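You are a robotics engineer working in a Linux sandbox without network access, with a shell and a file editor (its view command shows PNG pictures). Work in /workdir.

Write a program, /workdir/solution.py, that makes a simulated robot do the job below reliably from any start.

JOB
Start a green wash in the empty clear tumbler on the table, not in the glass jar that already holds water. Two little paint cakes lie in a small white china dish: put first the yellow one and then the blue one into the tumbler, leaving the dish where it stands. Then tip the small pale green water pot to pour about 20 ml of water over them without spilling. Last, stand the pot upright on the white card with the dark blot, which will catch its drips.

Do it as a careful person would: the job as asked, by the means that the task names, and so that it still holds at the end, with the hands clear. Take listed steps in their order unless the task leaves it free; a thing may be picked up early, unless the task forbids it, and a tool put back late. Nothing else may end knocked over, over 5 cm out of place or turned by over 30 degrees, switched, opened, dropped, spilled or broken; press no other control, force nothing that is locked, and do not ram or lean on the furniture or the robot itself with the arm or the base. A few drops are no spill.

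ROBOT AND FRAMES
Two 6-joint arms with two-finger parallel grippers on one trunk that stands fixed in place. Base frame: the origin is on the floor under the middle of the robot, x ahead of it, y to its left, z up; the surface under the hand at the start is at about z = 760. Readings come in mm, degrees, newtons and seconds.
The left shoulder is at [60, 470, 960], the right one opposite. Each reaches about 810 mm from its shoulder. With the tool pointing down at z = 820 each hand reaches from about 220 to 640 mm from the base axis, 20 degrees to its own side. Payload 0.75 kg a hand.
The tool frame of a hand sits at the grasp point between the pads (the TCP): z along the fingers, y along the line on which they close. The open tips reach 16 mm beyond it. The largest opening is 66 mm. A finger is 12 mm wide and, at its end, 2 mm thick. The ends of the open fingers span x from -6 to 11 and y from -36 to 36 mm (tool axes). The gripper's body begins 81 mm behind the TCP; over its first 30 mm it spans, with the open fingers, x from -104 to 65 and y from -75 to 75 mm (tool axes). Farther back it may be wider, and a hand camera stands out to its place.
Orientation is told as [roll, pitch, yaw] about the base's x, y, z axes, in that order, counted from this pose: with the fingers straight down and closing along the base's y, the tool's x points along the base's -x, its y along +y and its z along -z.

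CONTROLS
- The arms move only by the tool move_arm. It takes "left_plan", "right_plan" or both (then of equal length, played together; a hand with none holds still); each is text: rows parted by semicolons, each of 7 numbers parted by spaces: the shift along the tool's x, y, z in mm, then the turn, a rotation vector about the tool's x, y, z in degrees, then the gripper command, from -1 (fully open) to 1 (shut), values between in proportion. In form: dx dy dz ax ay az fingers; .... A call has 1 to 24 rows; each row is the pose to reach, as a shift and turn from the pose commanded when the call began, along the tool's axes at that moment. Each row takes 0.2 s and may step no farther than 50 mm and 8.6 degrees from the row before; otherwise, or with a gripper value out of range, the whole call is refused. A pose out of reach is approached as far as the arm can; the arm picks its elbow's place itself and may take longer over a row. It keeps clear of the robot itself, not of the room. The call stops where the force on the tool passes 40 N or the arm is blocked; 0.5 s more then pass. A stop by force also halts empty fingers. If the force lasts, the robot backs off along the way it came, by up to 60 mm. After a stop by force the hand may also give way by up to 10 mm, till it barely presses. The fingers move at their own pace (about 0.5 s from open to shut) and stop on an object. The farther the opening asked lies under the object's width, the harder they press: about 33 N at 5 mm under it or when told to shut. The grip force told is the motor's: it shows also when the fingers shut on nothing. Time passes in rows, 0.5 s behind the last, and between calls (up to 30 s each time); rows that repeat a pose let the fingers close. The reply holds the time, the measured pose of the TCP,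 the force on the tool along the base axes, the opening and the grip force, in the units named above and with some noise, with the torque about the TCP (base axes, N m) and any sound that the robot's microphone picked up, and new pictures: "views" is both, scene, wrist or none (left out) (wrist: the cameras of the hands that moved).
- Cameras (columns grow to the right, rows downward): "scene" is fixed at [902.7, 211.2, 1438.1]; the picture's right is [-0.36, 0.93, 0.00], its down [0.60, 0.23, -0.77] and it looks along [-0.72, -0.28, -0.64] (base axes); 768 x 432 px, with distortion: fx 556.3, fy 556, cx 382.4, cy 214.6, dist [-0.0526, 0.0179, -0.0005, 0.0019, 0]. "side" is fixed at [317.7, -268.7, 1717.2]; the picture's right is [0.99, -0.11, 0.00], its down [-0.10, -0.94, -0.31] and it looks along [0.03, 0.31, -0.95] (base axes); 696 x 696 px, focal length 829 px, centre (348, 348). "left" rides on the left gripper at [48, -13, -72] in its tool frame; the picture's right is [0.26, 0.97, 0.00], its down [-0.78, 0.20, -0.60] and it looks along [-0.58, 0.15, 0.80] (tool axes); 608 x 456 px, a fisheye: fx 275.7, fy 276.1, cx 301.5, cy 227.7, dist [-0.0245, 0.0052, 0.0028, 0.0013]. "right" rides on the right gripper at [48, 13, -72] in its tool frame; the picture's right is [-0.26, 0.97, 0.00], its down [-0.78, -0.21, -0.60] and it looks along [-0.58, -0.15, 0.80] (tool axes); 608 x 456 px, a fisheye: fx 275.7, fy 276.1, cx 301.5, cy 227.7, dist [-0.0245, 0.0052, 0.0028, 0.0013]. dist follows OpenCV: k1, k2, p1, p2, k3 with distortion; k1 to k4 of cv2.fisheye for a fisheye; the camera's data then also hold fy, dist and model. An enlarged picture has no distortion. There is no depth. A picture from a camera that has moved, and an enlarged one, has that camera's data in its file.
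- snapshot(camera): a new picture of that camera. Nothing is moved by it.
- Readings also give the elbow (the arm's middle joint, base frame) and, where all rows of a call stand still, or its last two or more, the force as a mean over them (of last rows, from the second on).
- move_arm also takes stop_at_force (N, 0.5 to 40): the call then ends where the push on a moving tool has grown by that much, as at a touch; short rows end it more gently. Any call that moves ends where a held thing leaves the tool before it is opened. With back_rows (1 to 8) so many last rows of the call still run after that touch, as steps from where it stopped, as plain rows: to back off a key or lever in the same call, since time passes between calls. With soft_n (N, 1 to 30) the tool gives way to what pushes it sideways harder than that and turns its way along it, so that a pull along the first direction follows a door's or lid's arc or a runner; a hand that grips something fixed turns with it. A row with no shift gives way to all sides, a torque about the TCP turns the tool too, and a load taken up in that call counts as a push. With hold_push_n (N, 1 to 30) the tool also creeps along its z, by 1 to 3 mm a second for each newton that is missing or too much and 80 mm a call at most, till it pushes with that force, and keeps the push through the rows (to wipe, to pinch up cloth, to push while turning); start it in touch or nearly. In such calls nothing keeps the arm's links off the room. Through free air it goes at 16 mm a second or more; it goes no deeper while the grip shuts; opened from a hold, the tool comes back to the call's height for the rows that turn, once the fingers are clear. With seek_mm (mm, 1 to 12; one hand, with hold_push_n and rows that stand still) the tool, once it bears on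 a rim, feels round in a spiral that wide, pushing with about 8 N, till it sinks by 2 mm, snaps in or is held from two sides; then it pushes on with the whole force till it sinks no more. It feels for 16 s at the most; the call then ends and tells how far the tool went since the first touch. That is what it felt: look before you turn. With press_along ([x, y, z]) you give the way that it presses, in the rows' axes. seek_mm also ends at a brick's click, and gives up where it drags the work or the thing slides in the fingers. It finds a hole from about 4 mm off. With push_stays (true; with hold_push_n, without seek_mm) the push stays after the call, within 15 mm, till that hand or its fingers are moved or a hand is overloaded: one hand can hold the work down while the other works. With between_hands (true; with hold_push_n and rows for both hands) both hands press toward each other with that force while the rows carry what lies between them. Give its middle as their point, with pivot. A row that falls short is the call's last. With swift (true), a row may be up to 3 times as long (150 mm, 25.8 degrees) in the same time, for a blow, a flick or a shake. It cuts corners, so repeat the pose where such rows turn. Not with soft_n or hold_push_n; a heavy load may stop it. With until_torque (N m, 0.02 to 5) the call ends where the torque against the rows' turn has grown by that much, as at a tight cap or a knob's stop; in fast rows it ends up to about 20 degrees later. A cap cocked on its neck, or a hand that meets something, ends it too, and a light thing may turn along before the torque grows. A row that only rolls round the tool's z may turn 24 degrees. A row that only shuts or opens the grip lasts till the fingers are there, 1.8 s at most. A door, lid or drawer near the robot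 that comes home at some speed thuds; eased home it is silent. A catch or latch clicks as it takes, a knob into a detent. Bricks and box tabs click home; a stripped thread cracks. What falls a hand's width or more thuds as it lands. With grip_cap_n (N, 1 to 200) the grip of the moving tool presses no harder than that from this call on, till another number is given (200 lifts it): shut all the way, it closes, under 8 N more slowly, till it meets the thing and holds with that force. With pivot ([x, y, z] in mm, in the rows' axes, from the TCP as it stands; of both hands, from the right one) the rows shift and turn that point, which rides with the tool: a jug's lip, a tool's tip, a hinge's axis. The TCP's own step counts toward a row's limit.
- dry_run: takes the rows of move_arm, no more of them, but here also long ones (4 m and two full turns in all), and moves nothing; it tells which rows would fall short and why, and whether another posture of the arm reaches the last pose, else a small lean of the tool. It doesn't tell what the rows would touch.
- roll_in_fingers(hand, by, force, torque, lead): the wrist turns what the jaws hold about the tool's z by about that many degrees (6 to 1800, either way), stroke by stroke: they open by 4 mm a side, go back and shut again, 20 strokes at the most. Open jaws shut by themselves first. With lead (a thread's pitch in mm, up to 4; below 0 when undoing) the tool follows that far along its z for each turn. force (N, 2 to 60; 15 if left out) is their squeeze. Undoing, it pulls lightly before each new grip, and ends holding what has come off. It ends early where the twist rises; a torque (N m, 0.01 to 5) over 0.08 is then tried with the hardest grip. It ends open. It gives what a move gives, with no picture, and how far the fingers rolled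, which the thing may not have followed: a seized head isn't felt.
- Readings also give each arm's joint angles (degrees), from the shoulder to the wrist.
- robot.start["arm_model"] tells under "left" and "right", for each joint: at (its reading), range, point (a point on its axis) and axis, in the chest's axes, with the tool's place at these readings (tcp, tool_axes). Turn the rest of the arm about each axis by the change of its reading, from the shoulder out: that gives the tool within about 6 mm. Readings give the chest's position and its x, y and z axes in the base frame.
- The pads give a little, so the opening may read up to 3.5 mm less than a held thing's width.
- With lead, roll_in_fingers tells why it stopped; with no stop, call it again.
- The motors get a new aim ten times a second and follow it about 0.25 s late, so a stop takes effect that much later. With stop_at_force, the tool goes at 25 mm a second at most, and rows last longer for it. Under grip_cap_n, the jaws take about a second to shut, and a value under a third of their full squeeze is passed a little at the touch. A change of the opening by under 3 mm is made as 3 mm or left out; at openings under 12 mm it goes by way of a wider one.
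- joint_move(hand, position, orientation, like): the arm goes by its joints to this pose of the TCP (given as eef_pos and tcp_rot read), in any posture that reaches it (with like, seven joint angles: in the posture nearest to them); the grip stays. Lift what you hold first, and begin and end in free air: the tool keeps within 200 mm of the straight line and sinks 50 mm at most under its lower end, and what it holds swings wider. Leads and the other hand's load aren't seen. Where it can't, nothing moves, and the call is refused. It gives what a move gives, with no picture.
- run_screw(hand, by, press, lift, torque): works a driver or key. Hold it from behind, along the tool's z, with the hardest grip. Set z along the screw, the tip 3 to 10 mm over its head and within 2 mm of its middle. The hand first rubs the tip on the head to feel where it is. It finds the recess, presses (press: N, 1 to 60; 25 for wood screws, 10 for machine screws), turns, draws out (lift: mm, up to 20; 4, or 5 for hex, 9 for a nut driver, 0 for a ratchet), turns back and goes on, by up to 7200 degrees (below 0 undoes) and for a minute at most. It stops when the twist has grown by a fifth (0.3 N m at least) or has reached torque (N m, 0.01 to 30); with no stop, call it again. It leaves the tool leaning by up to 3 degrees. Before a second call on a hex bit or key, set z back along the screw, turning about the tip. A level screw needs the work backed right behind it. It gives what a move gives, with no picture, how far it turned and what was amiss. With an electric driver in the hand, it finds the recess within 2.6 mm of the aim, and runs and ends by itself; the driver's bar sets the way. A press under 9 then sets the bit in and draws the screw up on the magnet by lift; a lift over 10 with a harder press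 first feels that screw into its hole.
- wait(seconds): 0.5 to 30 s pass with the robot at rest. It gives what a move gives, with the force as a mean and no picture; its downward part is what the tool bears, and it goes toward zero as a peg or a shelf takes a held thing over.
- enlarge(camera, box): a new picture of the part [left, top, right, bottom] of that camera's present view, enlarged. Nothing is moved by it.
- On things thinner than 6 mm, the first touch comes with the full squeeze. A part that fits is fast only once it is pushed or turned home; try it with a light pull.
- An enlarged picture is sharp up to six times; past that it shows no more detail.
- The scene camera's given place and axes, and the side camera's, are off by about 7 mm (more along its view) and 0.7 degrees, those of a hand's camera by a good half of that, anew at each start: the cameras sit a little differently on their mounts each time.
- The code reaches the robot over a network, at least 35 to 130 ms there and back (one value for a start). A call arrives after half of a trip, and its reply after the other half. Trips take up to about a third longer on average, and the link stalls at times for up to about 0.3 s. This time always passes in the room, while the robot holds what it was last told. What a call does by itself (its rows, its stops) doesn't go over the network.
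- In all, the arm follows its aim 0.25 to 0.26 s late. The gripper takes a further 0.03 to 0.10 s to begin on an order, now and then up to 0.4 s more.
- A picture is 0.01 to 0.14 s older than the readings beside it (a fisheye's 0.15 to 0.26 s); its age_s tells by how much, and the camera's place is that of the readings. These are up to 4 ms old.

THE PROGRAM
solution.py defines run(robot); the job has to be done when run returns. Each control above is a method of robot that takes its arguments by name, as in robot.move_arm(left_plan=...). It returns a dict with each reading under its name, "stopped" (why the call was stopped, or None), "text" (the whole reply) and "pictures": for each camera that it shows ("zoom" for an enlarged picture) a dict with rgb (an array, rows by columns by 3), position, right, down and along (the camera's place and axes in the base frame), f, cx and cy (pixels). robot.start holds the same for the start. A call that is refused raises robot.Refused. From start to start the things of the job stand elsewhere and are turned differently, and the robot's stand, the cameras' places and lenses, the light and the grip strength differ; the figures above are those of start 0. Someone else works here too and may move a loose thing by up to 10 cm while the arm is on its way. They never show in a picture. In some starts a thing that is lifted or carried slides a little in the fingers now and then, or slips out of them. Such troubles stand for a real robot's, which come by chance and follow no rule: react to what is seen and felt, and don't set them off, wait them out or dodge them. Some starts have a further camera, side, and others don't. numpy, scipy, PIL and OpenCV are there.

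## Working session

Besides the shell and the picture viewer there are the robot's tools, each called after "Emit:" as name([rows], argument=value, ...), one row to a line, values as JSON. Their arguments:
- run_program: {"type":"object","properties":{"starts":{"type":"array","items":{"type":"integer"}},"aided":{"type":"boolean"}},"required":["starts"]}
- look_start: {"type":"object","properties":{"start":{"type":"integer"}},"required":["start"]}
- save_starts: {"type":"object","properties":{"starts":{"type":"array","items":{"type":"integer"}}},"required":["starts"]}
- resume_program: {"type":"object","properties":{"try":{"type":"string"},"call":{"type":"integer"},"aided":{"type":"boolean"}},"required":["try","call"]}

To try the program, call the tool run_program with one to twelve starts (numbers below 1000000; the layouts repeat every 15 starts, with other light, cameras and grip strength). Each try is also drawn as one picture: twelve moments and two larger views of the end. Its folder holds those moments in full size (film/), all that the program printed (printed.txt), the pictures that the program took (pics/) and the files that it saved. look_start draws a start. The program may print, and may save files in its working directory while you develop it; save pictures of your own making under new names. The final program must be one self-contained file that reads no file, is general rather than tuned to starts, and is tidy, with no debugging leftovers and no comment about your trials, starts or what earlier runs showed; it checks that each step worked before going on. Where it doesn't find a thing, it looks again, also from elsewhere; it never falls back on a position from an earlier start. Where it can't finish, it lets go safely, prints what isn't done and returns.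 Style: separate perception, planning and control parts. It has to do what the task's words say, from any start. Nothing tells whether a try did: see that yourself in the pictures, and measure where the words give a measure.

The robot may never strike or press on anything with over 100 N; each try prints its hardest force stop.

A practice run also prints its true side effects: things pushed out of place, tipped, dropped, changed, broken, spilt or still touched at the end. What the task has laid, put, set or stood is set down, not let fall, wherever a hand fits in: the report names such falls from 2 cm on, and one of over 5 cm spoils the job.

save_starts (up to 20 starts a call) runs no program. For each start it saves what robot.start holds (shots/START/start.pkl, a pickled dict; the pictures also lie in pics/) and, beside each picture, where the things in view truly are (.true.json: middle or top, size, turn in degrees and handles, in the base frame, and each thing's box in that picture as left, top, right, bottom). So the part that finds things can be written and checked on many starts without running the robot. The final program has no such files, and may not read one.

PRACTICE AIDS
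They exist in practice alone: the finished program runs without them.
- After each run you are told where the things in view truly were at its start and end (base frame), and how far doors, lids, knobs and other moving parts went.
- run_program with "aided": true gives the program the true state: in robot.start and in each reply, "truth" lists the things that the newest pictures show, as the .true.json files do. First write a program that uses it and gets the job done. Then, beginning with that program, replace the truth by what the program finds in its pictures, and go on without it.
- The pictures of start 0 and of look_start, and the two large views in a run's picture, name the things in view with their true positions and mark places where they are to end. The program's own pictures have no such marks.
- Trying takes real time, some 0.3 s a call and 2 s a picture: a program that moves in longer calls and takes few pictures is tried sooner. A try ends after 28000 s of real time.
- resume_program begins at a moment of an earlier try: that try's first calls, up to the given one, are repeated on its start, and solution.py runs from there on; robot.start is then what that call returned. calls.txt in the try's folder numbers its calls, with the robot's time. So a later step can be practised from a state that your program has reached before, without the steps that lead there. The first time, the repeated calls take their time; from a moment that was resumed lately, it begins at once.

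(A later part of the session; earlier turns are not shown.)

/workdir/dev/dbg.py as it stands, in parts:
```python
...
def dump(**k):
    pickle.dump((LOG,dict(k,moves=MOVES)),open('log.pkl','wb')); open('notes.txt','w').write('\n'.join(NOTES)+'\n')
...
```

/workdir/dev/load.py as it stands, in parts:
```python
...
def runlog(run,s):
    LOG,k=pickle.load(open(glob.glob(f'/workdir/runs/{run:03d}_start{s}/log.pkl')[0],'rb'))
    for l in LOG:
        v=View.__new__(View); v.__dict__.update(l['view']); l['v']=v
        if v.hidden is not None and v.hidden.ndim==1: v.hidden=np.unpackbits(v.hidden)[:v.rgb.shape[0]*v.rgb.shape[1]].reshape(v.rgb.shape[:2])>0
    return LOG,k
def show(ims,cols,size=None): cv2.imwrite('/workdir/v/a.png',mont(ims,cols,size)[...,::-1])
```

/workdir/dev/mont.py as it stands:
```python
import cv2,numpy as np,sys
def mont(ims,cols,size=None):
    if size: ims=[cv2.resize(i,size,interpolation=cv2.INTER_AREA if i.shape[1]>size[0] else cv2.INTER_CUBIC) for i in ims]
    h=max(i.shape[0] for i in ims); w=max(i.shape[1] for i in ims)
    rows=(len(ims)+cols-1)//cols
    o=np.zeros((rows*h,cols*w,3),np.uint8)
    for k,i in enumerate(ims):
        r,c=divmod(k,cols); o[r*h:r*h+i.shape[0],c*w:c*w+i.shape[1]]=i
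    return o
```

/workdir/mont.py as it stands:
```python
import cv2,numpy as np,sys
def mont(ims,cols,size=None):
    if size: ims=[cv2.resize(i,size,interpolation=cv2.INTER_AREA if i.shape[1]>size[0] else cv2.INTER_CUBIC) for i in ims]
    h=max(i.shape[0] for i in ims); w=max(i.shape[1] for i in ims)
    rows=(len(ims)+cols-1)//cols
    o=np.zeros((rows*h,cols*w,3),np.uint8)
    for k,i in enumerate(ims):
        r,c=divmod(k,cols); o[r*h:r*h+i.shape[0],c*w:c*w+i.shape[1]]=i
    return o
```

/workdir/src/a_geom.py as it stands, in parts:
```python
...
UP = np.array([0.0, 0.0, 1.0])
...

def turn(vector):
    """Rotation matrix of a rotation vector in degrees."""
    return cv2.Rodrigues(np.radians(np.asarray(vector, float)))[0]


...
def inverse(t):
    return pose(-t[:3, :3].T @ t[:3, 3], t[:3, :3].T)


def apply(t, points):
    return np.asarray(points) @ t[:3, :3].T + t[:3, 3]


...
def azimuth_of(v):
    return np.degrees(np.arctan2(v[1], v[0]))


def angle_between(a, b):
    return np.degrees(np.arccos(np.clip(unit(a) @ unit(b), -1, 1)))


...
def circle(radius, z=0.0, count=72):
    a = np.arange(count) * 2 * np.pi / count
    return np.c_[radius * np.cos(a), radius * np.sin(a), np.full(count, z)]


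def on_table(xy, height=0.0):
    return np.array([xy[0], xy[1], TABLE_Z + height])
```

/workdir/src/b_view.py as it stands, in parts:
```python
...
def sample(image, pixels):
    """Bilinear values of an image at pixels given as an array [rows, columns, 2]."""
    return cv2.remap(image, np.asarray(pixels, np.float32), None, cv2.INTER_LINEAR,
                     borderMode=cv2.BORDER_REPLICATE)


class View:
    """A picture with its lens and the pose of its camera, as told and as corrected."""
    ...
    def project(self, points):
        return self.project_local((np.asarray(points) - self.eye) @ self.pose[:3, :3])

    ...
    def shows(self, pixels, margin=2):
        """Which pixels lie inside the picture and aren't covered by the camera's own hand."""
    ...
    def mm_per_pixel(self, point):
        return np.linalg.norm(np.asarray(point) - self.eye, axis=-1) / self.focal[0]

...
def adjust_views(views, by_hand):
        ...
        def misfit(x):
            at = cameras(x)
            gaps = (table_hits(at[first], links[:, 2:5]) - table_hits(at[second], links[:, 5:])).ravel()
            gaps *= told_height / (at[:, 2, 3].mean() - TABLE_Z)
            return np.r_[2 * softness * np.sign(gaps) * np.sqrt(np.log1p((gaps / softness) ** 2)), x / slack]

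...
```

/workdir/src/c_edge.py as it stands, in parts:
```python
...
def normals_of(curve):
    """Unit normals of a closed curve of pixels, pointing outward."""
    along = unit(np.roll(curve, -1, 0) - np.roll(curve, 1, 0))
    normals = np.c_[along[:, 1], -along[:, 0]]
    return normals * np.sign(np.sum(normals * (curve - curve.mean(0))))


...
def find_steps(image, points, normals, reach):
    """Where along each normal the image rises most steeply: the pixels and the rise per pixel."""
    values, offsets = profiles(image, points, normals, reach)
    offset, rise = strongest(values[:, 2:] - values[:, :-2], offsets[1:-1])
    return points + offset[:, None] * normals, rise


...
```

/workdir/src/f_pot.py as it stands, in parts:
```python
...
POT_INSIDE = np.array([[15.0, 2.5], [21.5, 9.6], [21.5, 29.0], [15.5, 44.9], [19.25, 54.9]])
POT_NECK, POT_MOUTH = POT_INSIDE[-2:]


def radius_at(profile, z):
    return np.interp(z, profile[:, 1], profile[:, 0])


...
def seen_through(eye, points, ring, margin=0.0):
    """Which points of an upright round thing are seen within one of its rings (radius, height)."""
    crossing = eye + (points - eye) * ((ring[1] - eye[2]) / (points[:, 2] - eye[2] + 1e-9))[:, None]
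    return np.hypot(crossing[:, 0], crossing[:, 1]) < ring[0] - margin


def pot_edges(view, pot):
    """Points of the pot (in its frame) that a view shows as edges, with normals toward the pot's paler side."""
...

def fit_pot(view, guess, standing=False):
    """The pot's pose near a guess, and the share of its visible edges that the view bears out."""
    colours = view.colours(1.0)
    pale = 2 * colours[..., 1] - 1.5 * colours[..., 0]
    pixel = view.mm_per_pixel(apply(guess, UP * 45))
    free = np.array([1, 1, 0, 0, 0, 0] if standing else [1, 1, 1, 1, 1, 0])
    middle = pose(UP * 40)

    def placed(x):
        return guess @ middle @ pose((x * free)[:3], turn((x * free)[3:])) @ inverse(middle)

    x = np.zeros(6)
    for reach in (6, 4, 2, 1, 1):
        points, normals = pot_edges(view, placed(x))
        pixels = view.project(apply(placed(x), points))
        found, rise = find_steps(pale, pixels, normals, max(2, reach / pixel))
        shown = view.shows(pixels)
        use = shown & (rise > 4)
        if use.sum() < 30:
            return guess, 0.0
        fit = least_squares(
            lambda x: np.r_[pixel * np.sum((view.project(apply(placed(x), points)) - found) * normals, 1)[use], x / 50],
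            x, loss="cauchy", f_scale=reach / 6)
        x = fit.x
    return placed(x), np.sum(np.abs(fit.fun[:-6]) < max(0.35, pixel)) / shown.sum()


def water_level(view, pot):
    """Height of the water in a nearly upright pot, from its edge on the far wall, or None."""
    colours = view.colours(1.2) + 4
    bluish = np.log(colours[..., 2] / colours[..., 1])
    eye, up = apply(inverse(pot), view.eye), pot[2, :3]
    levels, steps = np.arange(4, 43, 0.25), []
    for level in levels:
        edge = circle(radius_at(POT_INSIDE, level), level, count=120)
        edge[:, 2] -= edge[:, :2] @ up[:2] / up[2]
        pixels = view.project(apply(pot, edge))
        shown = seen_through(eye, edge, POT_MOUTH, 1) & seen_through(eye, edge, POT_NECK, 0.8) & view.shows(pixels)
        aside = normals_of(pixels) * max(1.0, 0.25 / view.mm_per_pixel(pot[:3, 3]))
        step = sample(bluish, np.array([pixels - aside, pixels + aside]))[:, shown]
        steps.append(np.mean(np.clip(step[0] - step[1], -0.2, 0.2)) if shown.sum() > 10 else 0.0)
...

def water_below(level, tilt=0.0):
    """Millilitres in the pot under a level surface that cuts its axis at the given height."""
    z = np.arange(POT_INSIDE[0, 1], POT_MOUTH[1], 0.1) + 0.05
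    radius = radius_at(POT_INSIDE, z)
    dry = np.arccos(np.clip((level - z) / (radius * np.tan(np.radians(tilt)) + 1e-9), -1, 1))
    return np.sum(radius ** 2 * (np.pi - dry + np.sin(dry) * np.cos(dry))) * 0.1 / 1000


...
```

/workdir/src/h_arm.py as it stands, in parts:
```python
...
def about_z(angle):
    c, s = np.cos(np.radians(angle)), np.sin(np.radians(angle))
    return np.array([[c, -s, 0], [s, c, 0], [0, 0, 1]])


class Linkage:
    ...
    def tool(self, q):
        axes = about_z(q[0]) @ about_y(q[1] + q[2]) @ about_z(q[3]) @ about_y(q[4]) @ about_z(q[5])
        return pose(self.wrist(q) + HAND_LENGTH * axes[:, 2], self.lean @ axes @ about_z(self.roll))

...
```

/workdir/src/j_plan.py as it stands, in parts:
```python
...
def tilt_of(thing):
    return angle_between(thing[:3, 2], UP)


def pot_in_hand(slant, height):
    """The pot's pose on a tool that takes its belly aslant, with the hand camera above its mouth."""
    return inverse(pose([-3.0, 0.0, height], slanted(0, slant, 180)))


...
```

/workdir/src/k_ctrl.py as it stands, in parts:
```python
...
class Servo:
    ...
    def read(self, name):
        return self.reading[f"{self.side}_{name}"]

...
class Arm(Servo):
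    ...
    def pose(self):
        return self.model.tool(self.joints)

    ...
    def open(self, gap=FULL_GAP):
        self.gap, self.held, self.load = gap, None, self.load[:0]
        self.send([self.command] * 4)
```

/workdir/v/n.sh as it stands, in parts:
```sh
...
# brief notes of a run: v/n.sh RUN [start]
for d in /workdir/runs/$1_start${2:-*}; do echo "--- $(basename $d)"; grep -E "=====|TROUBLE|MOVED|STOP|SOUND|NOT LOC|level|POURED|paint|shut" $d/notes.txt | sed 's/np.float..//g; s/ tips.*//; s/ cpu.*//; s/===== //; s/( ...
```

```bash
cd /workdir && cat > v/t26.py <<'E'
exec(open('/workdir/dev/load.py').read())
import re
def free_level(view,pot,level):
    colours = view.colours(1.2) + 4
    green = np.log(colours[..., 1] / colours[..., 2])
    eye, up = apply(inverse(pot), view.eye), pot[2, :3]
    pixel=view.mm_per_pixel(pot[:3,3])
    def ring(x):
        edge = circle(radius_at(POT_INSIDE, x[0]), x[0], count=120)
        edge[:, 2] -= edge[:, :2] @ up[:2] / up[2]
        return edge+[x[1],x[2],0]
    x=np.array([level,0,0.])
    for reach in (3,1.5,0.8,0.8):
        edge=ring(x); px=view.project(apply(pot,edge)); n=normals_of(px)
        shown = seen_through(eye, edge, POT_MOUTH, 1) & seen_through(eye, edge, POT_NECK, 0.8) & view.shows(px)
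        found,rise=find_steps(green,px,n,reach/pixel)
        use=shown&(rise>0.02)
        fit=least_squares(lambda x:np.r_[pixel*np.sum((view.project(apply(pot,ring(x)))-found)*n,1)[use],x[1:]/10],x,loss='cauchy',f_scale=reach/6); x=fit.x
    return x,use.sum(),np.median(np.abs(fit.fun)),eye,px[shown],found[use]
ims=[]
for run,s in [(35,0),(35,20)]+[(36,s) for s in (1,2,3,4,5,6,9,10,11,13,14,26)]:
    L,k=runlog(run,s); N=open(f'/workdir/runs/{run:03d}_start{s}/notes.txt').read()
    xy=np.array([float(x) for x in re.findall(r'card \[ *([-\d.]+) +([-\d.]+) *\]',N)[-1]])
    z=[l for l in L if l['tag']=='zoom'][-1]['v'] if s!=14 else L[123]['v']
    best=max((fit_pot(z,pose(on_table(xy+d,1.3)),standing=True) for d in np.array([[0,0],[4,0],[-4,0],[0,4],[0,-4]])),key=lambda r:r[1])
    lev=water_level(z,best[0])
    print(run,s,'standing',lev and round(water_below(lev),1),round(best[1],2))
    for m in re.finditer(r'\[\d+/(\d+)\] pot \[ *([-\d.]+) +([-\d.]+) +([-\d.]+) *\] tilt.*\n.*level ([\d.]+).*\n.*POURED',N):
        i=int(m.group(1))-1; z=L[i]['v']; pot,sup=fit_pot(z,pose([float(m.group(j)) for j in (2,3,4)]))
        x,n,res,eye,px,fo=free_level(z,pot,float(m.group(5)))
        print('      held was',round(water_below(float(m.group(5))),1),'free',round(water_below(x[0]),1),x[1:],n,round(res,2),'eye',eye,'tilt %.1f'%tilt_of(pot))
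E
python3 v/t26.py
```

```text
35 0 standing 13.0 0.92
      held was 11.1 free 13.3 [ 0.44 -0.3 ] 49 0.04 eye [  8.01 -10.72 121.99] tilt 1.0
35 20 standing 16.2 0.76
      held was 15.8 free 16.8 [ 0.45 -0.12] 49 0.03 eye [  9.13 -20.56 106.04] tilt 0.5
36 1 standing 15.9 0.8
      held was 15.2 free 15.8 [0.13 0.09] 50 0.04 eye [ 12.25 -16.38 114.42] tilt 1.0
36 2 standing 17.7 0.86
      held was 16.7 free 18.0 [0.5  0.12] 45 0.04 eye [ 16.85  -6.13 115.88] tilt 0.8
36 3 standing 19.0 0.87
      held was 16.1 free 19.3 [ 0.71 -0.59] 47 0.04 eye [ 14.91   2.17 112.75] tilt 0.3
36 4 standing 13.0 0.82
      held was 16.0 free 15.5 [ 0.02 -0.28] 51 0.02 eye [-15.34  12.78 110.97] tilt 0.8
      held was 13.3 free 13.6 [-0.02 -0.01] 52 0.03 eye [-13.27  14.72 111.  ] tilt 1.1
36 5 standing 15.9 0.74
      held was 15.3 free 16.7 [ 0.37 -0.21] 48 0.03 eye [ 10.81 -17.97 117.41] tilt 0.9
36 6 standing 14.5 0.85
      held was 14.0 free 15.1 [ 0.28 -0.19] 52 0.03 eye [  7.32 -16.2  111.98] tilt 1.5
36 9 standing 14.5 0.77
      held was 12.2 free 14.3 [0.78 0.45] 50 0.06 eye [ 15.68 -12.56 110.57] tilt 2.3
36 10 standing 16.7 0.79
      held was 13.8 free 16.7 [0.64 0.15] 52 0.04 eye [ 13.42 -11.71 109.78] tilt 2.5
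36 11 standing 15.9 0.7
      held was 15.6 free 16.5 [0.34 0.01] 51 0.03 eye [ 10.97 -16.47 109.77] tilt 0.7
36 13 standing 16.7 0.82
      held was 16.5 free 16.7 [ 0.07 -0.07] 47 0.06 eye [  9.95  -7.5  119.81] tilt 1.1
36 14 standing 10.1 0.78
      held was 19.1 free 16.2 [0.01 0.75] 53 0.05 eye [ 10.51 -10.   111.66] tilt 0.4
      held was 16.8 free 11.6 [0.52 2.53] 57 0.07 eye [  8.73 -10.65 113.03] tilt 3.7
      held was 11.3 free 7.5 [1.   3.44] 60 0.11 eye [  7.21 -12.48 112.44] tilt 3.5
36 26 standing 14.0 0.7
      held was 14.3 free 14.5 [0.07 0.05] 51 0.04 eye [ 15.93 -11.67 112.58] tilt 1.2
```

```bash
cd /workdir && grep -E "\] (pot|tip)" runs/036_start4/notes.txt | sed 's/np.float..//g' | cut -c1-150 | sed -n 5,22p; cat > v/t27.py <<'E'
exec(open('/workdir/dev/load.py').read())
L,k=runlog(36,14)
ims=[]
def over(z,pot):
    im=cv2.resize(z.rgb,None,fx=1.5,fy=1.5)
    pts,_=pot_edges(z,pot)
    for p in z.project(apply(pot,pts)): cv2.circle(im,tuple(np.round((p+.5)*1.5-.5).astype(int)),1,(255,0,0),-1)
    return im
held=None
for i,j in ((84,83),(86,85),(88,87),(90,89)):
    z=L[i]['v']; tool=L[j]['tool']
    if held is None: held=inverse(tool)@fit_pot(z,pose([359.35,-35.37,853.53]))[0]
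    pot,sup=fit_pot(z,tool@held); print(i,sup,(inverse(tool@held)@pot)[:3,3],angle_between(pot[:3,2],(tool@held)[:3,2]))
    ims.append(over(z,pot))
show(ims,2,(620,620))
E
python3 v/t27.py
```

```text
[112/67] pot [455.8   74.95 796.42] tilt 1.01 sup 0.77 from guess [ 0.1  -0.33  0.38] 0.15
[113/67] tip ((0.6929727995915798), -1, 0.08) to 0 got 0.24 lip [446.44  86.1  906.88] clock 320.9
[114/69] pot [459.63  70.23 851.61] tilt 0.27 sup 0.8 from guess [-0.24  0.44 -0.25] 0.18
[115/69] tip ((0.6929727995915798), -1, 0.08) to 40.69 got 40.8 lip [534.41  92.4  901.72] clock 328.1
[116/71] pot [558.74  47.46 871.74] tilt 41.06 sup 0.93 from guess [ 0.22 -0.02 -0.07] 0.31
[117/71] tip ((0.6929727995915798), -1, 0.08) to 74.9 got 74.65 lip [527.49  88.76 873.32] clock 335.2
[118/73] pot [575.75  57.03 879.77] tilt 74.34 sup 0.74 from guess [0.03 0.36 0.07] 0.65
[120/73] tip ((0.6929727995915798), -1, 0.08) to 0 got 0.36 lip [451.26  93.37 907.9 ] clock 349.2
[121/75] pot [456.42  72.49 852.77] tilt 0.74 sup 0.83 from guess [-0.25  0.04 -0.13] 0.12
[122/79] pot [456.33  72.24 852.75] tilt 0.71 sup 0.83 from guess [ 0.1  -0.23  0.08] 0.12
[124/83] pot [457.   83.2 798.6] tilt 0.62 sup 0.85 from guess [ 0.13 -0.01  0.13] 0.01
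[125/83] tip ((-7.360565605868267), -1, 0.08) to 0 got 0.23 lip [438.43  88.37 906.2 ] clock 361.7
[126/85] pot [457.62  81.6  850.95] tilt 0.37 sup 0.81 from guess [-0.05 -0.01 -0.13] 0.16
[128/85] tip ((-7.360565605868267), -1, 0.08) to 60.9 got 60.5 lip [531.81  92.43 884.8 ] clock 371.1
[129/87] pot [565.19  45.62 875.53] tilt 60.83 sup 0.93 from guess [ 0.12 -0.38  0.08] 0.25
[130/87] tip ((-7.360565605868267), -1, 0.08) to 78.17 got 77.84 lip [529.56  91.3  873.23] clock 376.2
[131/89] pot [575.27  54.99 884.88] tilt 78.1 sup 0.86 from guess [-0.14 -0.19 -0.09] 0.39
[133/89] tip ((-7.360565605868267), -1, 0.08) to 0 got 0.03 lip [474.58  71.1  905.32] clock 390.5
84 0.8333333333333334 [ 0.02 -0.13  0.01] 0.15824632074662584
86 0.753731343283582 [4.67 2.63 0.72] 5.856509834591706
88 0.6230769230769231 [ 6.33  3.38 -0.38] 7.614449194011743
90 0.7938931297709924 [ 0.92  2.11 -0.2 ] 3.0255968345492663
```

View /workdir/v/a.png

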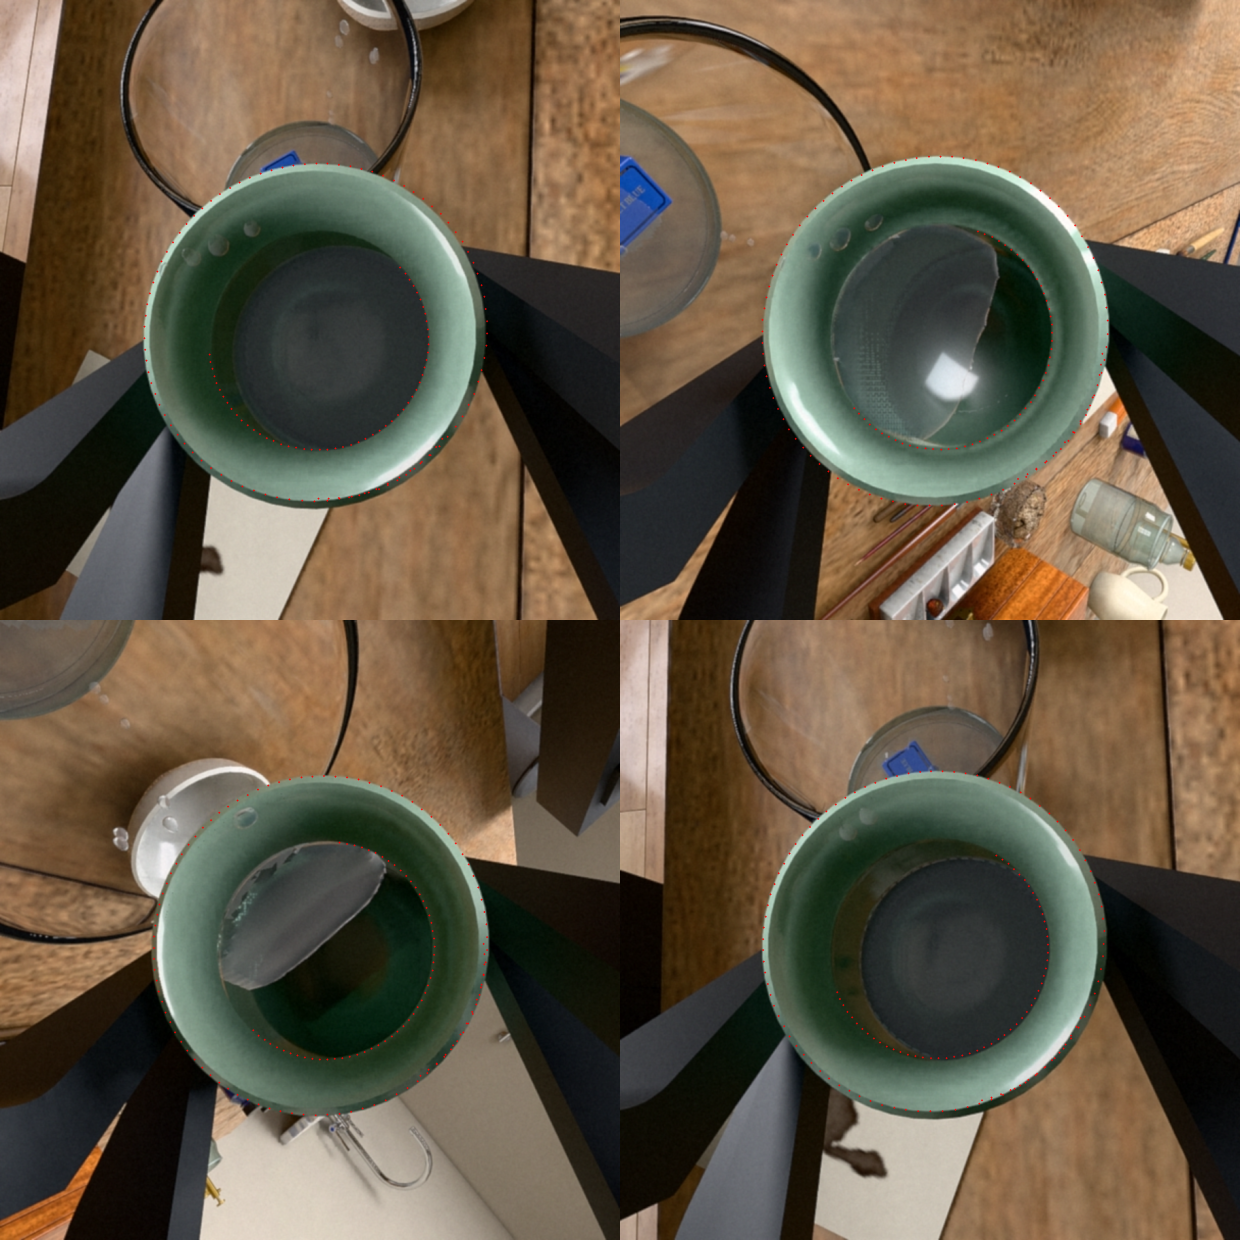

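```bash
cd /workdir && python3 - <<'E'
s=open('src/f_pot.py').read()
old=s[s.index('def fit_pot'):s.index('def water_below')]
new='''def fit_pot(view, guess, standing=False):
    """The pot's pose near a guess, and the share of its visible edges that the view bears out."""
    colours = view.colours(1.0)
    pale = 2 * colours[..., 1] - 1.5 * colours[..., 0]
    pixel = view.mm_per_pixel(apply(guess, UP * 45))
    free = np.array([1, 1, 0, 0, 0, 0] if standing else [1, 1, 1, 1, 1, 0])
    middle = pose(UP * 27)

    def placed(x):
        return guess @ middle @ pose((x * free)[:3], turn((x * free)[3:])) @ inverse(middle)

    def search(reaches):
        x = np.zeros(6)
        for reach in reaches:
            points, normals = pot_edges(view, placed(x))
            pixels = view.project(apply(placed(x), points))
            found, rise = find_steps(pale, pixels, normals, max(2, reach / pixel))
            shown = view.shows(pixels)
            use = shown & (rise > 4)
            if use.sum() < 30:
                return guess, 0.0

            def misfit(x):
                gaps = np.sum((view.project(apply(placed(x), points)) - found) * normals, 1)
                return np.r_[pixel * gaps[use], x * PRIOR]

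            fit = least_squares(misfit, x, loss="cauchy", f_scale=reach / 6)
            x = fit.x
        return placed(x), np.sum(np.abs(fit.fun[:use.sum()]) < max(0.35, pixel)) / shown.sum()

    near, far = search((1.5, 1, 1)), search((6, 4, 2, 1, 1))
    return near if near[1] > far[1] - 0.05 else far


def water_left(view, pot):
    """Millilitres in a nearly upright pot, from the water's edge on its wall, or None."""
    colours = view.colours(1.2) + 4
    greenish = np.log(colours[..., 1] / colours[..., 2])
    eye, up, pixel = apply(inverse(pot), view.eye), pot[2, :3], view.mm_per_pixel(pot[:3, 3])

    def edge(level, x=0.0, y=0.0):
        """The edge's pixels, and which of them are seen through the mouth."""
        ring = circle(radius_at(POT_INSIDE, level), level, count=120)
        ring[:, 2] -= ring[:, :2] @ up[:2] / up[2]
        ring[:, :2] += x, y
        pixels = view.project(apply(pot, ring))
        return pixels, seen_through(eye, ring, POT_MOUTH, 1) & seen_through(eye, ring, POT_NECK, 0.8) & view.shows(pixels)

    def contrast(level):
        pixels, shown = edge(level)
        aside = normals_of(pixels) * max(1.0, 0.25 / pixel)
        inner, outer = sample(greenish, np.array([pixels - aside, pixels + aside]))[:, shown]
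        return np.mean(np.clip(outer - inner, -0.2, 0.2)) if shown.sum() > 10 else 0.0

    x = np.array([max(np.arange(4, 43, 0.25), key=contrast), 0.0, 0.0])
    for reach in (3, 1.5, 0.8, 0.8):
        pixels, shown = edge(*x)
        normals = normals_of(pixels)
        found, rise = find_steps(greenish, pixels, normals, max(2, reach / pixel))
        use = shown & (rise > 0.02)
        if use.sum() < 10:
            return None
        # An arc of over a quarter turn tells its own centre, which a slight error in the pot's tilt shifts.
        centred = 0.1 if use.sum() > 36 else 5.0
        fit = least_squares(lambda x: np.r_[pixel * np.sum((edge(*x)[0] - found) * normals, 1)[use], centred * x[1:]],
                            x, loss="cauchy", f_scale=reach / 6)
        x = fit.x
    view.info = (x.round(2), int(use.sum()), int(shown.sum()), np.median(np.abs(fit.fun)).round(2))
    return water_below(x[0], tilt_of(pot)) if np.sum(np.abs(fit.fun[:-2]) < 0.25) > 0.6 * shown.sum() else None


'''
s=s.replace(old,new).replace("POT_NECK, POT_MOUTH = POT_INSIDE[-2:]","POT_NECK, POT_MOUTH = POT_INSIDE[-2:]\nPRIOR = 0.02")
open('src/f_pot.py','w').write(s)
E
cat > v/t26.py <<'E'
exec(open('/workdir/dev/load.py').read())
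import re
for run,s in [(35,0),(35,20)]+[(36,s) for s in (1,2,3,4,5,6,9,10,11,13,14,26)]:
    L,k=runlog(run,s); N=open(f'/workdir/runs/{run:03d}_start{s}/notes.txt').read()
    m=re.search(r'\[\d+/(\d+)\] pot \[ *([-\d.]+) +([-\d.]+) +([-\d.]+) *\] tilt.*\n.*level ([\d.]+) .* ([\d.]+)\n',N)
    z=L[int(m.group(1))-1]['v']; pot,sup=fit_pot(z,pose([float(m.group(j)) for j in (2,3,4)]),standing=True)
    w=water_left(z,pot); print(run,s,'full was',m.group(6),'now',w and round(w,1),z.info,end=' | ')
    xy=np.array([float(x) for x in re.findall(r'card \[ *([-\d.]+) +([-\d.]+) *\]',N)[-1]])
    z=[l for l in L if l['tag']=='zoom'][-1]['v'] if s!=14 else L[123]['v']
    best=max((fit_pot(z,pose(on_table(xy+d,1.3)),standing=True) for d in np.array([[0,0],[4,0],[-4,0],[0,4],[0,-4]])),key=lambda r:r[1])
    w=water_left(z,best[0]); print('standing',w and round(w,1),z.info)
    # chain of held fits
    held=None; out=[]; first=int(re.search(r'\[\d+/(\d+)\] shut 4',N).group(1)); lv=[int(x)-1 for x in re.findall(r'\[\d+/(\d+)\] level',N)]
    for m in re.finditer(r'\[\d+/(\d+)\] pot \[ *([-\d.]+) +([-\d.]+) +([-\d.]+) *\] tilt',N):
        i=int(m.group(1))-1
        if i<first or float(m.group(4))<761: continue
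        z=L[i]['v']; j=max(j for j in range(i) if L[j]['tag']=='look'); tool=L[j]['tool']
        if held is None: held=inverse(tool)@fit_pot(z,pose([float(m.group(j)) for j in (2,3,4)]))[0]; h0=held
        pot,sup=fit_pot(z,tool@held); held=inverse(tool)@pot
        out.append('%.1f(%.2f)'%(angle_between(held[:3,2],h0[:3,2]),sup))
        if i in lv: w=water_left(z,pot); out.append(f'W={w and round(w,1)} {z.info[0][1:]} {z.info[1]}')
    print('      ',*out)
E
python3 v/t26.py | sed 's/np.float64//g; s/array//g'
```

```text
35 0 full was 33.94 now 33.9 (([27.81,  0.01, -0.01]), 31, 31, (0.02)) | standing 13.6 (([13.84,  0.01, -0.02]), 35, 35, (0.03))
       2.1(0.84) 2.2(0.82) 2.2(0.84) 2.0(0.85) 2.4(0.80) 2.1(0.90) W=13.2 [ 0.46 -0.35] 50 2.2(0.95) 2.5(0.69) 2.2(0.74)
35 20 full was 35.68 now 35.5 (([28.92,  0.  , -0.  ]), 29, 29, (0.04)) | standing 16.9 (([16.08,  0.01, -0.02]), 35, 35, (0.04))
       0.1(0.83) 0.4(0.91) 0.5(0.94) 0.6(0.87) 1.7(0.96) 1.0(0.96) W=17.1 [ 0.5  -0.16] 49 1.1(0.96) 5.9(0.65) 6.4(0.61)
36 1 full was 35.24 now 35.4 (([28.77,  0.01, -0.02]), 30, 30, (0.03)) | standing 16.2 (([15.57,  0.01, -0.02]), 35, 35, (0.04))
       0.3(0.77) 1.9(0.83) 2.0(0.81) 1.1(0.72) 2.1(0.87) 1.7(0.88) W=15.5 [0.12 0.14] 50 1.7(0.88) 2.4(0.68) 2.1(0.60)
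36 2 full was 35.83 now 35.7 (([29.04,  0.01, -0.01]), 29, 29, (0.04)) | standing 18.3 (([17.03,  0.01, -0.03]), 35, 35, (0.03))
       1.0(0.93) 2.9(0.83) 0.5(0.88) 1.4(0.81) 1.4(0.76) 0.4(0.89) W=17.9 [ 0.38 -0.18] 44 0.1(0.83) 1.5(0.81) 1.7(0.74)
36 3 full was 36.83 now 36.8 (([29.81,  0.  ,  0.  ]), 30, 30, (0.01)) | standing 19.4 (([17.76,  0.  ,  0.  ]), 33, 33, (0.02))
       0.2(0.89) 0.2(0.86) 0.4(0.80) 1.8(0.79) 1.4(0.79) 0.8(0.82) W=19.2 [ 0.69 -0.61] 47 0.4(0.84) 0.8(0.82) 2.0(0.77)
36 4 full was 34.08 now 34.1 (([27.89,  0.01, -0.01]), 31, 31, (0.03)) | standing 13.6 (([13.82,  0.  ,  0.  ]), 29, 29, (0.02))
       0.1(0.87) 0.0(0.77) 0.3(0.79) 0.2(0.94) 0.4(0.74) 0.4(0.85) W=15.6 [-0.09 -0.14] 51 0.4(0.86) 0.2(0.81) 0.2(0.84) 0.1(0.92) 0.5(0.84) 0.3(0.83) W=13.7 [-0.11 -0.01] 52 0.3(0.84) 0.5(0.73) 0.5(0.62)
36 5 full was 35.39 now 35.5 (([28.89, -0.  ,  0.  ]), 30, 30, (0.02)) | standing 16.7 (([15.92,  0.01, -0.05]), 35, 35, (0.03))
       0.1(0.87) 0.5(0.88) 0.4(0.91) 0.5(0.81) 0.8(1.00) 0.3(0.92) W=16.7 [ 0.42 -0.17] 48 0.2(0.91) 6.7(0.68) 7.0(0.67)
36 6 full was 34.66 now 35.1 (([28.64,  0.  , -0.31]), 31, 31, (0.02)) | standing 15.1 (([14.81,  0.01, -0.01]), 34, 34, (0.02))
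       0.1(0.87) 1.2(0.95) 1.0(0.88) 1.4(0.81) 1.6(0.97) 1.0(0.94) W=15.2 [ 0.46 -0.14] 52 1.0(0.94) 1.6(0.81) 1.4(0.71)
36 9 full was 33.5 now 33.6 (([27.59,  0.  , -0.01]), 31, 31, (0.03)) | standing 15.2 (([14.88,  0.01, -0.02]), 35, 35, (0.02))
       0.0(0.74) 1.6(0.82) 0.8(0.76) 0.3(0.77) 1.4(0.65) 1.2(0.76) W=14.5 [0.88 0.12] 52 1.4(0.76) 2.1(0.75) 0.6(0.70)
36 10 full was 35.54 now 35.5 (([28.89,  0.  , -0.01]), 30, 30, (0.04)) | standing 17.1 (([16.21,  0.  , -0.18]), 35, 35, (0.03))
       0.1(0.79) 1.1(0.80) 1.2(0.80) 1.2(0.86) 1.5(0.84) 4.0(0.83) W=16.8 [2.6  0.27] 51 1.0(0.76) 1.1(0.76) 3.4(0.72)
36 11 full was 35.24 now 35.4 (([28.76,  0.01, -0.02]), 30, 30, (0.04)) | standing 16.5 (([15.79,  0.  , -0.1 ]), 35, 35, (0.03))
       0.0(0.87) 0.7(0.88) 0.9(0.82) 0.5(0.81) 1.2(0.94) 0.8(0.89) W=16.4 [0.27 0.01] 51 0.7(0.88) 2.4(0.72) 3.6(0.72)
36 13 full was 34.81 now 35.0 (([28.47, -0.  ,  0.  ]), 31, 31, (0.01)) | standing 16.9 (([16.1 ,  0.01, -0.01]), 35, 35, (0.03))
       0.2(0.92) 2.0(0.91) 1.7(0.91) 3.8(0.91) 4.0(0.94) 5.1(0.82) W=16.3 [-0.89  0.15] 48 4.0(0.86) 4.8(0.67) 3.4(0.72)
36 14 full was 33.79 now 33.9 (([27.78,  0.  , -0.  ]), 31, 31, (0.03)) | standing 9.8 (([11.18,  0.02, -0.01]), 32, 32, (0.05))
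       0.1(0.83) 4.4(0.75) 4.8(0.88) 4.3(0.91) 4.4(0.82) 6.6(0.80) W=16.0 [2.   2.48] 51 4.3(0.73) 4.9(0.84) 6.6(0.83) 5.6(0.75) 5.7(0.62) 6.7(0.82) W=None [ 0. -0.] 24 6.7(0.91) 5.3(0.89) 6.1(0.89) 6.0(0.71) 8.0(0.68) 6.8(0.87) W=7.5 [-1.35  3.04] 61 5.2(0.91) 5.6(0.81) 6.6(0.89)
36 26 full was 33.65 now 33.8 (([27.73,  0.01, -0.01]), 32, 32, (0.03)) | standing 14.9 (([14.66,  0.01, -0.03]), 34, 34, (0.03))
       0.1(0.84) 0.7(0.86) 2.4(0.75) 2.6(0.77) 2.9(0.81) 2.3(0.80) W=14.4 [0.17 0.09] 52 2.4(0.79) 6.1(0.61) 2.0(0.69)
```

```bash
cd /workdir && cat > v/t28.py <<'E'
exec(open('/workdir/dev/load.py').read())
import re
for run,s in [(30,1),(30,8),(35,0),(35,3),(35,20)]+[(36,s) for s in (1,2,3,4,5,6,9,10,11,13,14,26)]:
    L,k=runlog(run,s); N=open(f'/workdir/runs/{run:03d}_start{s}/notes.txt').read()
    held=None; out=[]; first=int(re.search(r'\[\d+/(\d+)\] shut 4',N).group(1))
    for m in re.finditer(r'\[\d+/(\d+)\] pot \[ *([-\d.]+) +([-\d.]+) +([-\d.]+) *\] tilt',N):
        i=int(m.group(1))-1
        if i<first or float(m.group(4))<761: continue
        z=L[i]['v']; j=max(j for j in range(i) if L[j]['tag']=='look'); tool=L[j]['tool']
        new=held is None
        if new: held=inverse(tool)@fit_pot(z,pose([float(m.group(j)) for j in (2,3,4)]))[0]
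        pot,sup=fit_pot(z,tool@held); held=inverse(tool)@pot
        if new: h0=held; print(run,s,'lip',apply(held,UP*54.5),'axis',held[:3,2],'belly y %.1f'%apply(held,UP*27)[1],end=' ')
        d=apply(held,UP*54.5)-apply(h0,UP*54.5); ax=h0[:3,2]; fw=np.cross([0,1,0],ax)
        out.append('%.1f,%.1f,%.1f'%(d@fw,d[1],d@ax))
    print(*out[1:9])
E
python3 v/t28.py
```

```text
30 1 lip [ 18.98   0.73 -18.2 ] axis [ 0.65  0.04 -0.76] belly y -0.3 -0.2,-0.4,-0.1 0.7,0.2,-1.0 2.0,-0.2,-1.1 -0.3,-0.3,0.2 -0.4,-0.6,0.5 -0.0,0.1,0.3 1.4,-0.2,-1.2 2.0,-0.7,-1.8
30 8 lip [ 19.37   1.24 -18.12] axis [ 0.66 -0.   -0.76] belly y 1.3 0.1,-0.1,-0.3 -0.0,-0.1,-0.2 -0.2,0.2,0.1 -0.1,0.1,-0.2 0.0,0.1,0.1 -0.1,-0.0,-0.1 -0.1,0.1,0.4 -0.1,0.0,-0.0
35 0 lip [ 19.71  -1.46 -18.62] axis [ 0.63  0.02 -0.78] belly y -2.0 1.8,-0.5,-2.8 1.4,-0.3,-2.6 0.9,1.5,-1.5 2.7,2.8,-3.0 1.2,-0.4,-2.4 1.5,-0.4,-2.5 1.4,-0.1,-2.2 1.2,-0.1,-2.4
35 3 lip [ 19.93  -0.03 -18.77] axis [ 0.64 -0.04 -0.76] belly y 1.0 -0.2,0.3,-0.2 0.5,0.3,0.1 -0.2,0.2,0.2 0.6,0.1,-0.4 0.2,-0.6,-0.3 0.3,-0.2,-0.5 0.4,-0.7,-0.4 0.5,-0.2,-0.3
35 20 lip [ 22.99  -0.84 -18.77] axis [ 0.64  0.01 -0.77] belly y -1.2 0.6,0.3,0.2 0.8,0.3,0.0 0.1,1.3,0.7 0.5,1.6,0.3 1.2,0.2,-0.7 1.1,0.3,-0.2 2.2,-0.0,-1.8 3.0,0.0,-1.2
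36 1 lip [ 19.51   0.75 -18.27] axis [ 0.64  0.03 -0.77] belly y 0.1 -0.7,-0.2,0.2 -0.5,-0.2,0.0 0.6,0.5,-0.9 1.4,-0.5,-1.7 -0.4,-0.2,0.3 -0.6,-0.1,0.2 -0.5,0.0,0.3 -0.1,0.1,0.2
36 2 lip [ 21.18  -1.08 -19.2 ] axis [ 0.65  0.01 -0.76] belly y -1.3 0.5,0.4,-0.5 -0.1,0.0,-0.3 0.2,1.8,-0.3 1.0,2.2,-0.9 -0.2,-0.0,-0.4 -0.1,-0.1,-0.4 0.1,0.0,-0.0 0.1,-0.2,-0.1
36 3 lip [ 19.78  -0.09 -18.56] axis [ 0.64 -0.04 -0.76] belly y 1.0 0.2,-0.1,0.1 0.1,0.2,0.2 -0.5,0.3,0.6 -0.4,-0.2,0.4 -0.2,0.2,0.3 -0.1,0.0,0.3 0.5,-0.3,0.3 1.1,-0.3,0.3
36 4 lip [ 19.6    0.58 -18.45] axis [ 0.65 -0.01 -0.76] belly y 0.8 0.1,0.2,0.8 0.2,-0.1,0.4 -0.2,-1.2,0.8 -0.5,-0.8,1.0 0.6,-0.7,0.4 0.5,-0.6,0.4 0.4,0.0,0.4 0.5,-0.2,0.5
36 5 lip [ 21.68   1.41 -18.92] axis [ 0.64  0.01 -0.77] belly y 1.0 -0.4,-0.4,0.3 -0.0,-0.3,-0.1 0.7,-0.4,-0.6 1.4,-1.0,-1.1 -0.6,-0.3,0.2 -0.5,-0.3,0.3 1.1,-0.8,-0.0 1.5,-0.7,-0.2
36 6 lip [ 20.67  -0.18 -19.46] axis [ 0.64  0.02 -0.77] belly y -0.8 -0.4,-0.6,0.1 -0.2,-0.6,0.1 0.7,0.7,-0.5 1.4,0.2,-1.7 -0.3,-0.5,-0.5 0.1,-0.5,-0.7 -0.1,-0.1,0.1 -0.1,-0.2,-0.1
36 9 lip [ 19.42  -0.79 -19.47] axis [ 0.65  0.02 -0.76] belly y -1.5 -0.9,-0.2,0.4 -0.2,-0.5,-0.2 -0.7,0.9,-0.2 0.1,1.7,-0.4 -0.4,-0.4,0.1 -0.5,-0.5,0.2 0.0,0.1,0.1 -0.5,-0.0,0.2
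36 10 lip [ 20.73  -1.13 -19.05] axis [ 0.64  0.01 -0.77] belly y -1.5 -0.6,0.0,0.6 -0.2,-0.2,0.1 -0.7,1.7,0.4 0.5,2.1,-0.5 0.7,0.1,-3.1 1.1,-0.6,-2.6 1.0,-0.7,-3.3 1.0,0.6,-3.0
36 11 lip [ 20.84   0.18 -19.04] axis [ 0.65  0.02 -0.76] belly y -0.3 0.5,-0.6,-0.8 0.1,-0.6,-0.3 0.3,0.4,-0.0 0.4,0.5,-0.3 0.1,-0.5,-0.3 0.2,-0.7,-0.5 0.7,-0.0,-0.3 0.2,0.4,-0.7
36 13 lip [ 18.93   1.38 -18.21] axis [ 0.64  0.03 -0.76] belly y 0.4 -0.7,-0.5,0.2 -0.7,-0.8,0.2 3.3,-0.3,-3.3 4.6,-1.3,-4.4 1.8,-0.5,-2.4 1.9,-0.1,-2.4 2.8,-0.4,-2.4 2.4,-0.3,-2.6
36 14 lip [ 20.84  -0.71 -19.78] axis [ 0.62  0.04 -0.78] belly y -1.9 -0.6,-0.4,-0.0 -0.6,-0.8,0.1 -0.0,0.5,0.3 0.8,0.9,-0.4 -1.0,0.6,-0.1 -0.7,-0.5,0.2 0.0,-0.1,-0.9 0.6,0.2,-1.0
36 26 lip [ 19.95  -1.28 -18.23] axis [ 0.65  0.02 -0.76] belly y -1.9 0.0,0.3,0.3 2.3,-0.0,-0.8 2.7,1.4,-0.7 3.7,2.0,-1.6 2.7,-0.3,-0.6 2.8,-0.3,-0.7 1.8,1.0,-1.7 2.2,0.2,-0.5
```

```bash
cd /workdir && python3 - <<'E'
s=open('src/f_pot.py').read()
old=s[s.index('def fit_pot'):s.index('def water_left')]
new='''def fit_pot(view, guess, seat=None):
    """The pot's pose near a guess, and the share of its visible edges that the view bears out.

    A standing pot has no seat. A held one is seen nearly along its axis, so that its tilt shows
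    poorly; but the pads keep its belly near its seat, the pose in which they took it.
    """
    colours = view.colours(1.0)
    pale = 2 * colours[..., 1] - 1.5 * colours[..., 0]
    pixel = view.mm_per_pixel(apply(guess, UP * 45))
    free = np.array([1, 1, 0, 0, 0, 0] if seat is None else [1, 1, 1, 1, 1, 0])
    belly = pose(UP * 22)

    def placed(x):
        return guess @ belly @ pose((x * free)[:3], turn((x * free)[3:])) @ inverse(belly)

    def unseated(x):
        local = np.eye(4) if seat is None else inverse(seat) @ placed(x)
        return [W1 * (local @ belly)[0, 3], W2 * np.degrees(local[1, 2])]

    x = np.zeros(6)
    for reach in (6, 4, 2, 1, 1):
        points, normals = pot_edges(view, placed(x))
        pixels = view.project(apply(placed(x), points))
        found, rise = find_steps(pale, pixels, normals, max(2, reach / pixel))
        shown = view.shows(pixels)
        use = shown & (rise > 4)
        if use.sum() < 30:
            return guess, 0.0

        def gaps(x):
            return pixel * np.sum((view.project(apply(placed(x), points)) - found) * normals, 1)[use]

        x = least_squares(lambda x: np.r_[softened(gaps(x), reach / 6), np.multiply(unseated(x), reach), x / 50], x).x
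    return placed(x), np.sum(np.abs(gaps(x)) < max(0.35, pixel)) / shown.sum()


'''
s=s.replace(old,new).replace("PRIOR = 0.02","W1, W2 = 1.0, 0.5")
open('src/f_pot.py','w').write(s)
s=open('src/a_geom.py').read()
s=s.replace('''def turn(vector):''','''def softened(errors, scale):
    """Errors for a least-squares fit, in which those far over the scale count for little."""
    return scale * np.sign(errors) * np.sqrt(np.log1p((errors / scale) ** 2))


def turn(vector):''')
open('src/a_geom.py','w').write(s)
s=open('src/b_view.py').read()
s=s.replace("2 * softness * np.sign(gaps) * np.sqrt(np.log1p((gaps / softness) ** 2))","2 * softened(gaps, softness)")
open('src/b_view.py','w').write(s)
E
cat > v/t29.py <<'E'
exec(open('/workdir/dev/load.py').read())
import re
if not os.path.exists('v/t29.pkl'):
  D=[]
  for run,s in [(35,0),(35,20)]+[(36,s) for s in (1,2,3,4,5,6,9,10,11,13,14,26)]:
    L,k=runlog(run,s); N=open(f'/workdir/runs/{run:03d}_start{s}/notes.txt').read()
    m=re.search(r'\[(\d+)/(\d+)\] shut 4',N); first=int(m.group(2)); tool0=k['moves'][int(m.group(1))-1]['pose']
    xy=[float(x) for x in re.findall(r'pot \[ *([-\d.]+) +([-\d.]+) +760',N[:m.start()])[-1]]
    nominal=tool0@pot_in_hand(41,27)
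    seat=inverse(tool0)@pose(on_table(xy),about_z(azimuth_of(nominal[:3,0])))
    lv=[int(x)-1 for x in re.findall(r'\[\d+/(\d+)\] level',N)]; Z=[]
    for m in re.finditer(r'\[\d+/(\d+)\] pot \[ *([-\d.]+) +([-\d.]+) +([-\d.]+) *\] tilt',N):
        i=int(m.group(1))-1
        if i<first or float(m.group(4))<761: continue
        j=max(j for j in range(i) if L[j]['tag']=='look'); Z.append((L[i]['view'],L[j]['tool'],i in lv))
    D.append((run,s,seat,Z))
  pickle.dump(D,open('v/t29.pkl','wb'))
W1,W2=float(sys.argv[1]),float(sys.argv[2])
for run,s,seat,Z in pickle.load(open('v/t29.pkl','rb')):
    held=seat; out=[]
    for d,tool,lv in Z[:9]:
        z=View.__new__(View); z.__dict__.update(d); z.hidden=np.unpackbits(z.hidden)[:z.rgb.shape[0]*z.rgb.shape[1]].reshape(z.rgb.shape[:2])>0
        pot,sup=fit_pot(z,tool@held,tool@seat); held=inverse(tool)@pot; r=np.degrees((inverse(seat)@held)[:2,2])
        out.append('%.1f,%.1f'%(*r,)+('' if sup>0.65 else '(%.2f)'%sup)+(' T%.1f'%tilt_of(pot) if tilt_of(pot)>66 else ''))
        if lv: w=water_left(z,pot); out.append(f'W={w and round(w,1)} {z.info[0][1:].round(1)}')
    print(run,s,*out)
E
python3 v/t29.py 1 0.5
```

```text
35 0 -0.9,-0.4 -3.4,-0.1 -3.0,-0.1 -2.7,-0.3 -4.9,-0.0 T75.3 -2.9,-0.2 W=13.1 [-0.  -0.4] -3.2,-0.1 -2.2,0.1(0.63) -1.9,-0.1(0.60)
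35 20 1.0,0.1 -0.5,-0.2 -0.4,-0.3 0.2,-0.0 0.1,0.3 T74.3 -0.3,-0.2 W=16.8 [-0.  -0.3] -0.2,-0.2 -0.2,-0.0(0.61) -2.0,-0.1(0.54)
36 1 -0.5,-0.2 0.1,-0.2 -0.1,-0.0 -1.2,-0.2 -2.4,-0.1 T72.3 -0.3,-0.0 W=15.5 [ 0.2 -0.1] -0.2,-0.1 0.2,-0.1 -0.4,0.1(0.59)
36 2 0.7,0.1 0.7,-0.1 0.9,-0.1 0.3,0.1 -0.1,0.2 T71.8 0.9,-0.3 W=17.7 [ 0.5 -0.2] 0.8,-0.3 0.7,-0.1 1.0,-0.2
36 3 -1.8,0.8 -2.3,0.6 -0.4,0.5(0.64) -0.5,0.1 -0.8,0.3 T70.4 -1.8,0.7 W=19.4 [-0.8  0.5] -1.7,0.7 -0.5,0.3(0.63) -2.7,0.2(0.52)
36 4 -0.4,0.5 -0.4,0.3 -0.6,0.2 -0.4,0.5 0.8,0.2 T75.6 -0.8,0.1 W=15.5 [-0.  -0.3] -0.7,0.2 -0.7,0.2 -0.7,0.3
36 5 1.4,0.1 1.7,0.1 1.0,-0.0 -0.3,-0.3 -0.5,-0.0 T73.1 1.7,0.1 W=16.2 [1.2 0. ] 1.6,0.1 2.9,-0.1(0.58) 2.2,-0.1(0.54)
36 6 -0.0,-0.1 0.0,-0.3 -0.1,-0.1 -0.8,-0.1 -0.9,0.2 T74.0 -0.0,-0.2 W=15.0 [ 0.2 -0.1] -0.4,-0.2 0.0,-0.2 0.5,0.0
36 9 -0.5,-0.3 0.5,-0.0 -0.1,-0.2 -0.1,-0.3 -0.4,0.2 T76.9 0.2,-0.2 W=14.5 [ 0.1 -0.2] 0.2,-0.2 -0.1,-0.0 0.3,-0.0
36 10 -0.5,-0.3 0.2,-0.0 -0.3,-0.1 -0.2,0.0 -1.0,0.1 T72.6 -2.0,-0.2 W=16.6 [ 0.1 -0.3] -2.3,-0.1 -2.2,-0.0 -2.0,-0.1
36 11 2.1,0.3 0.9,-0.1 1.6,-0.1 0.9,-0.0 0.5,-0.2 T73.8 1.5,-0.1 W=16.4 [ 1.  -0.2] 1.5,-0.2 2.2,-0.0 2.3,-0.1
36 13 -0.8,-0.7 0.2,-0.2 0.1,-0.2 -5.5,0.3 -8.7,0.0 T69.4 -4.1,-0.1 W=16.4 [0.2 0. ] -4.1,-0.1 -4.2,-0.0(0.56) -4.1,-0.0(0.58)
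36 14 0.7,-0.0 2.1,-0.6(0.60) 2.0,-0.6(0.62) 0.3,0.4 -1.8,-0.1 T72.8 1.9,-0.6(0.64) W=17.0 [ 0.7 -0.4] 2.4,-0.6(0.63) 0.3,-0.1 -1.5,0.0
36 26 0.6,-0.2 0.3,-0.2 -2.8,0.1 -3.2,0.0 -5.3,-0.3 T73.5 -3.4,0.0 W=14.4 [-0.3 -0.1] -3.8,-0.2 -3.1,-0.0(0.62) -3.0,0.1
```

```bash
cd /workdir && cat > v/t30.py <<'E'
exec(open('/workdir/dev/load.py').read())
D=pickle.load(open('v/t29.pkl','rb'))
left=np.array([13.4,16.9,15.9,18.0,19.3,15.5,16.6,15.1,14.9,16.9,16.5,16.7,16.4,14.6])
for W1,W2 in ((0,0),(0,.5),(.25,.25),(.5,.5),(1,.5)):
    T=[];off=[]
    for run,s,seat,Z in D:
        held=seat; H=[]
        for d,tool,lv in Z[:6]:
            z=View.__new__(View); z.__dict__.update(d); z.hidden=np.unpackbits(z.hidden)[:z.rgb.shape[0]*z.rgb.shape[1]].reshape(z.rgb.shape[:2])>0
            pot,sup=fit_pot(z,tool@held,tool@seat); held=inverse(tool)@pot; H.append(held)
            if lv: w=water_left(z,pot); off.append(np.linalg.norm(z.info[0][1:]))
        T.append([tilt_of(Z[4][1]@h) for h in H[2:]])
    T=np.array(T); model=np.vectorize(lambda t:max(water_below(z - r * np.tan(np.radians(t)), t) for r, z in (POT_NECK, POT_MOUTH)))
    R=left[:,None]-model(T)
    print(W1,W2,'held back mean',R.mean(0),'sd',R.std(0),'off max %.1f mean %.2f'%(max(off),np.mean(off)),'\n    ',R[:,1].round(1))
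E
python3 v/t30.py
```

```text
0 0 held back mean [4.34 4.22 4.42 4.08] sd [0.78 0.66 0.65 0.56] off max 0.9 mean 0.46 
     [3.1 4.6 3.5 4.8 5.4 4.2 4.  3.3 4.1 4.4 3.9 4.6 5.3 3.8]
0 0.5 held back mean [4.64 4.25 4.41 4.23] sd [1.05 0.65 0.64 0.64] off max 0.7 mean 0.31 
     [3.2 4.7 3.7 4.8 5.5 4.  4.1 3.3 4.4 4.4 3.9 4.6 5.3 3.8]
0.25 0.25 held back mean [4.5  4.23 4.38 4.14] sd [0.92 0.65 0.65 0.61] off max 0.9 mean 0.39 
     [3.2 4.6 3.6 4.8 5.4 4.1 4.  3.2 4.2 4.4 4.  4.5 5.3 3.8]
0.5 0.5 held back mean [4.52 4.26 4.19 4.28] sd [0.87 0.64 0.71 0.7 ] off max 1.0 mean 0.34 
     [3.3 4.7 3.6 4.8 5.5 4.  4.1 3.3 4.5 4.4 4.1 4.3 5.2 3.8]
1 0.5 held back mean [4.7  4.34 3.88 4.42] sd [0.87 0.68 1.07 0.72] off max 1.2 mean 0.51 
     [3.4 5.1 3.6 5.  5.3 4.2 4.2 3.2 4.8 4.5 4.8 3.8 5.1 3.7]
```

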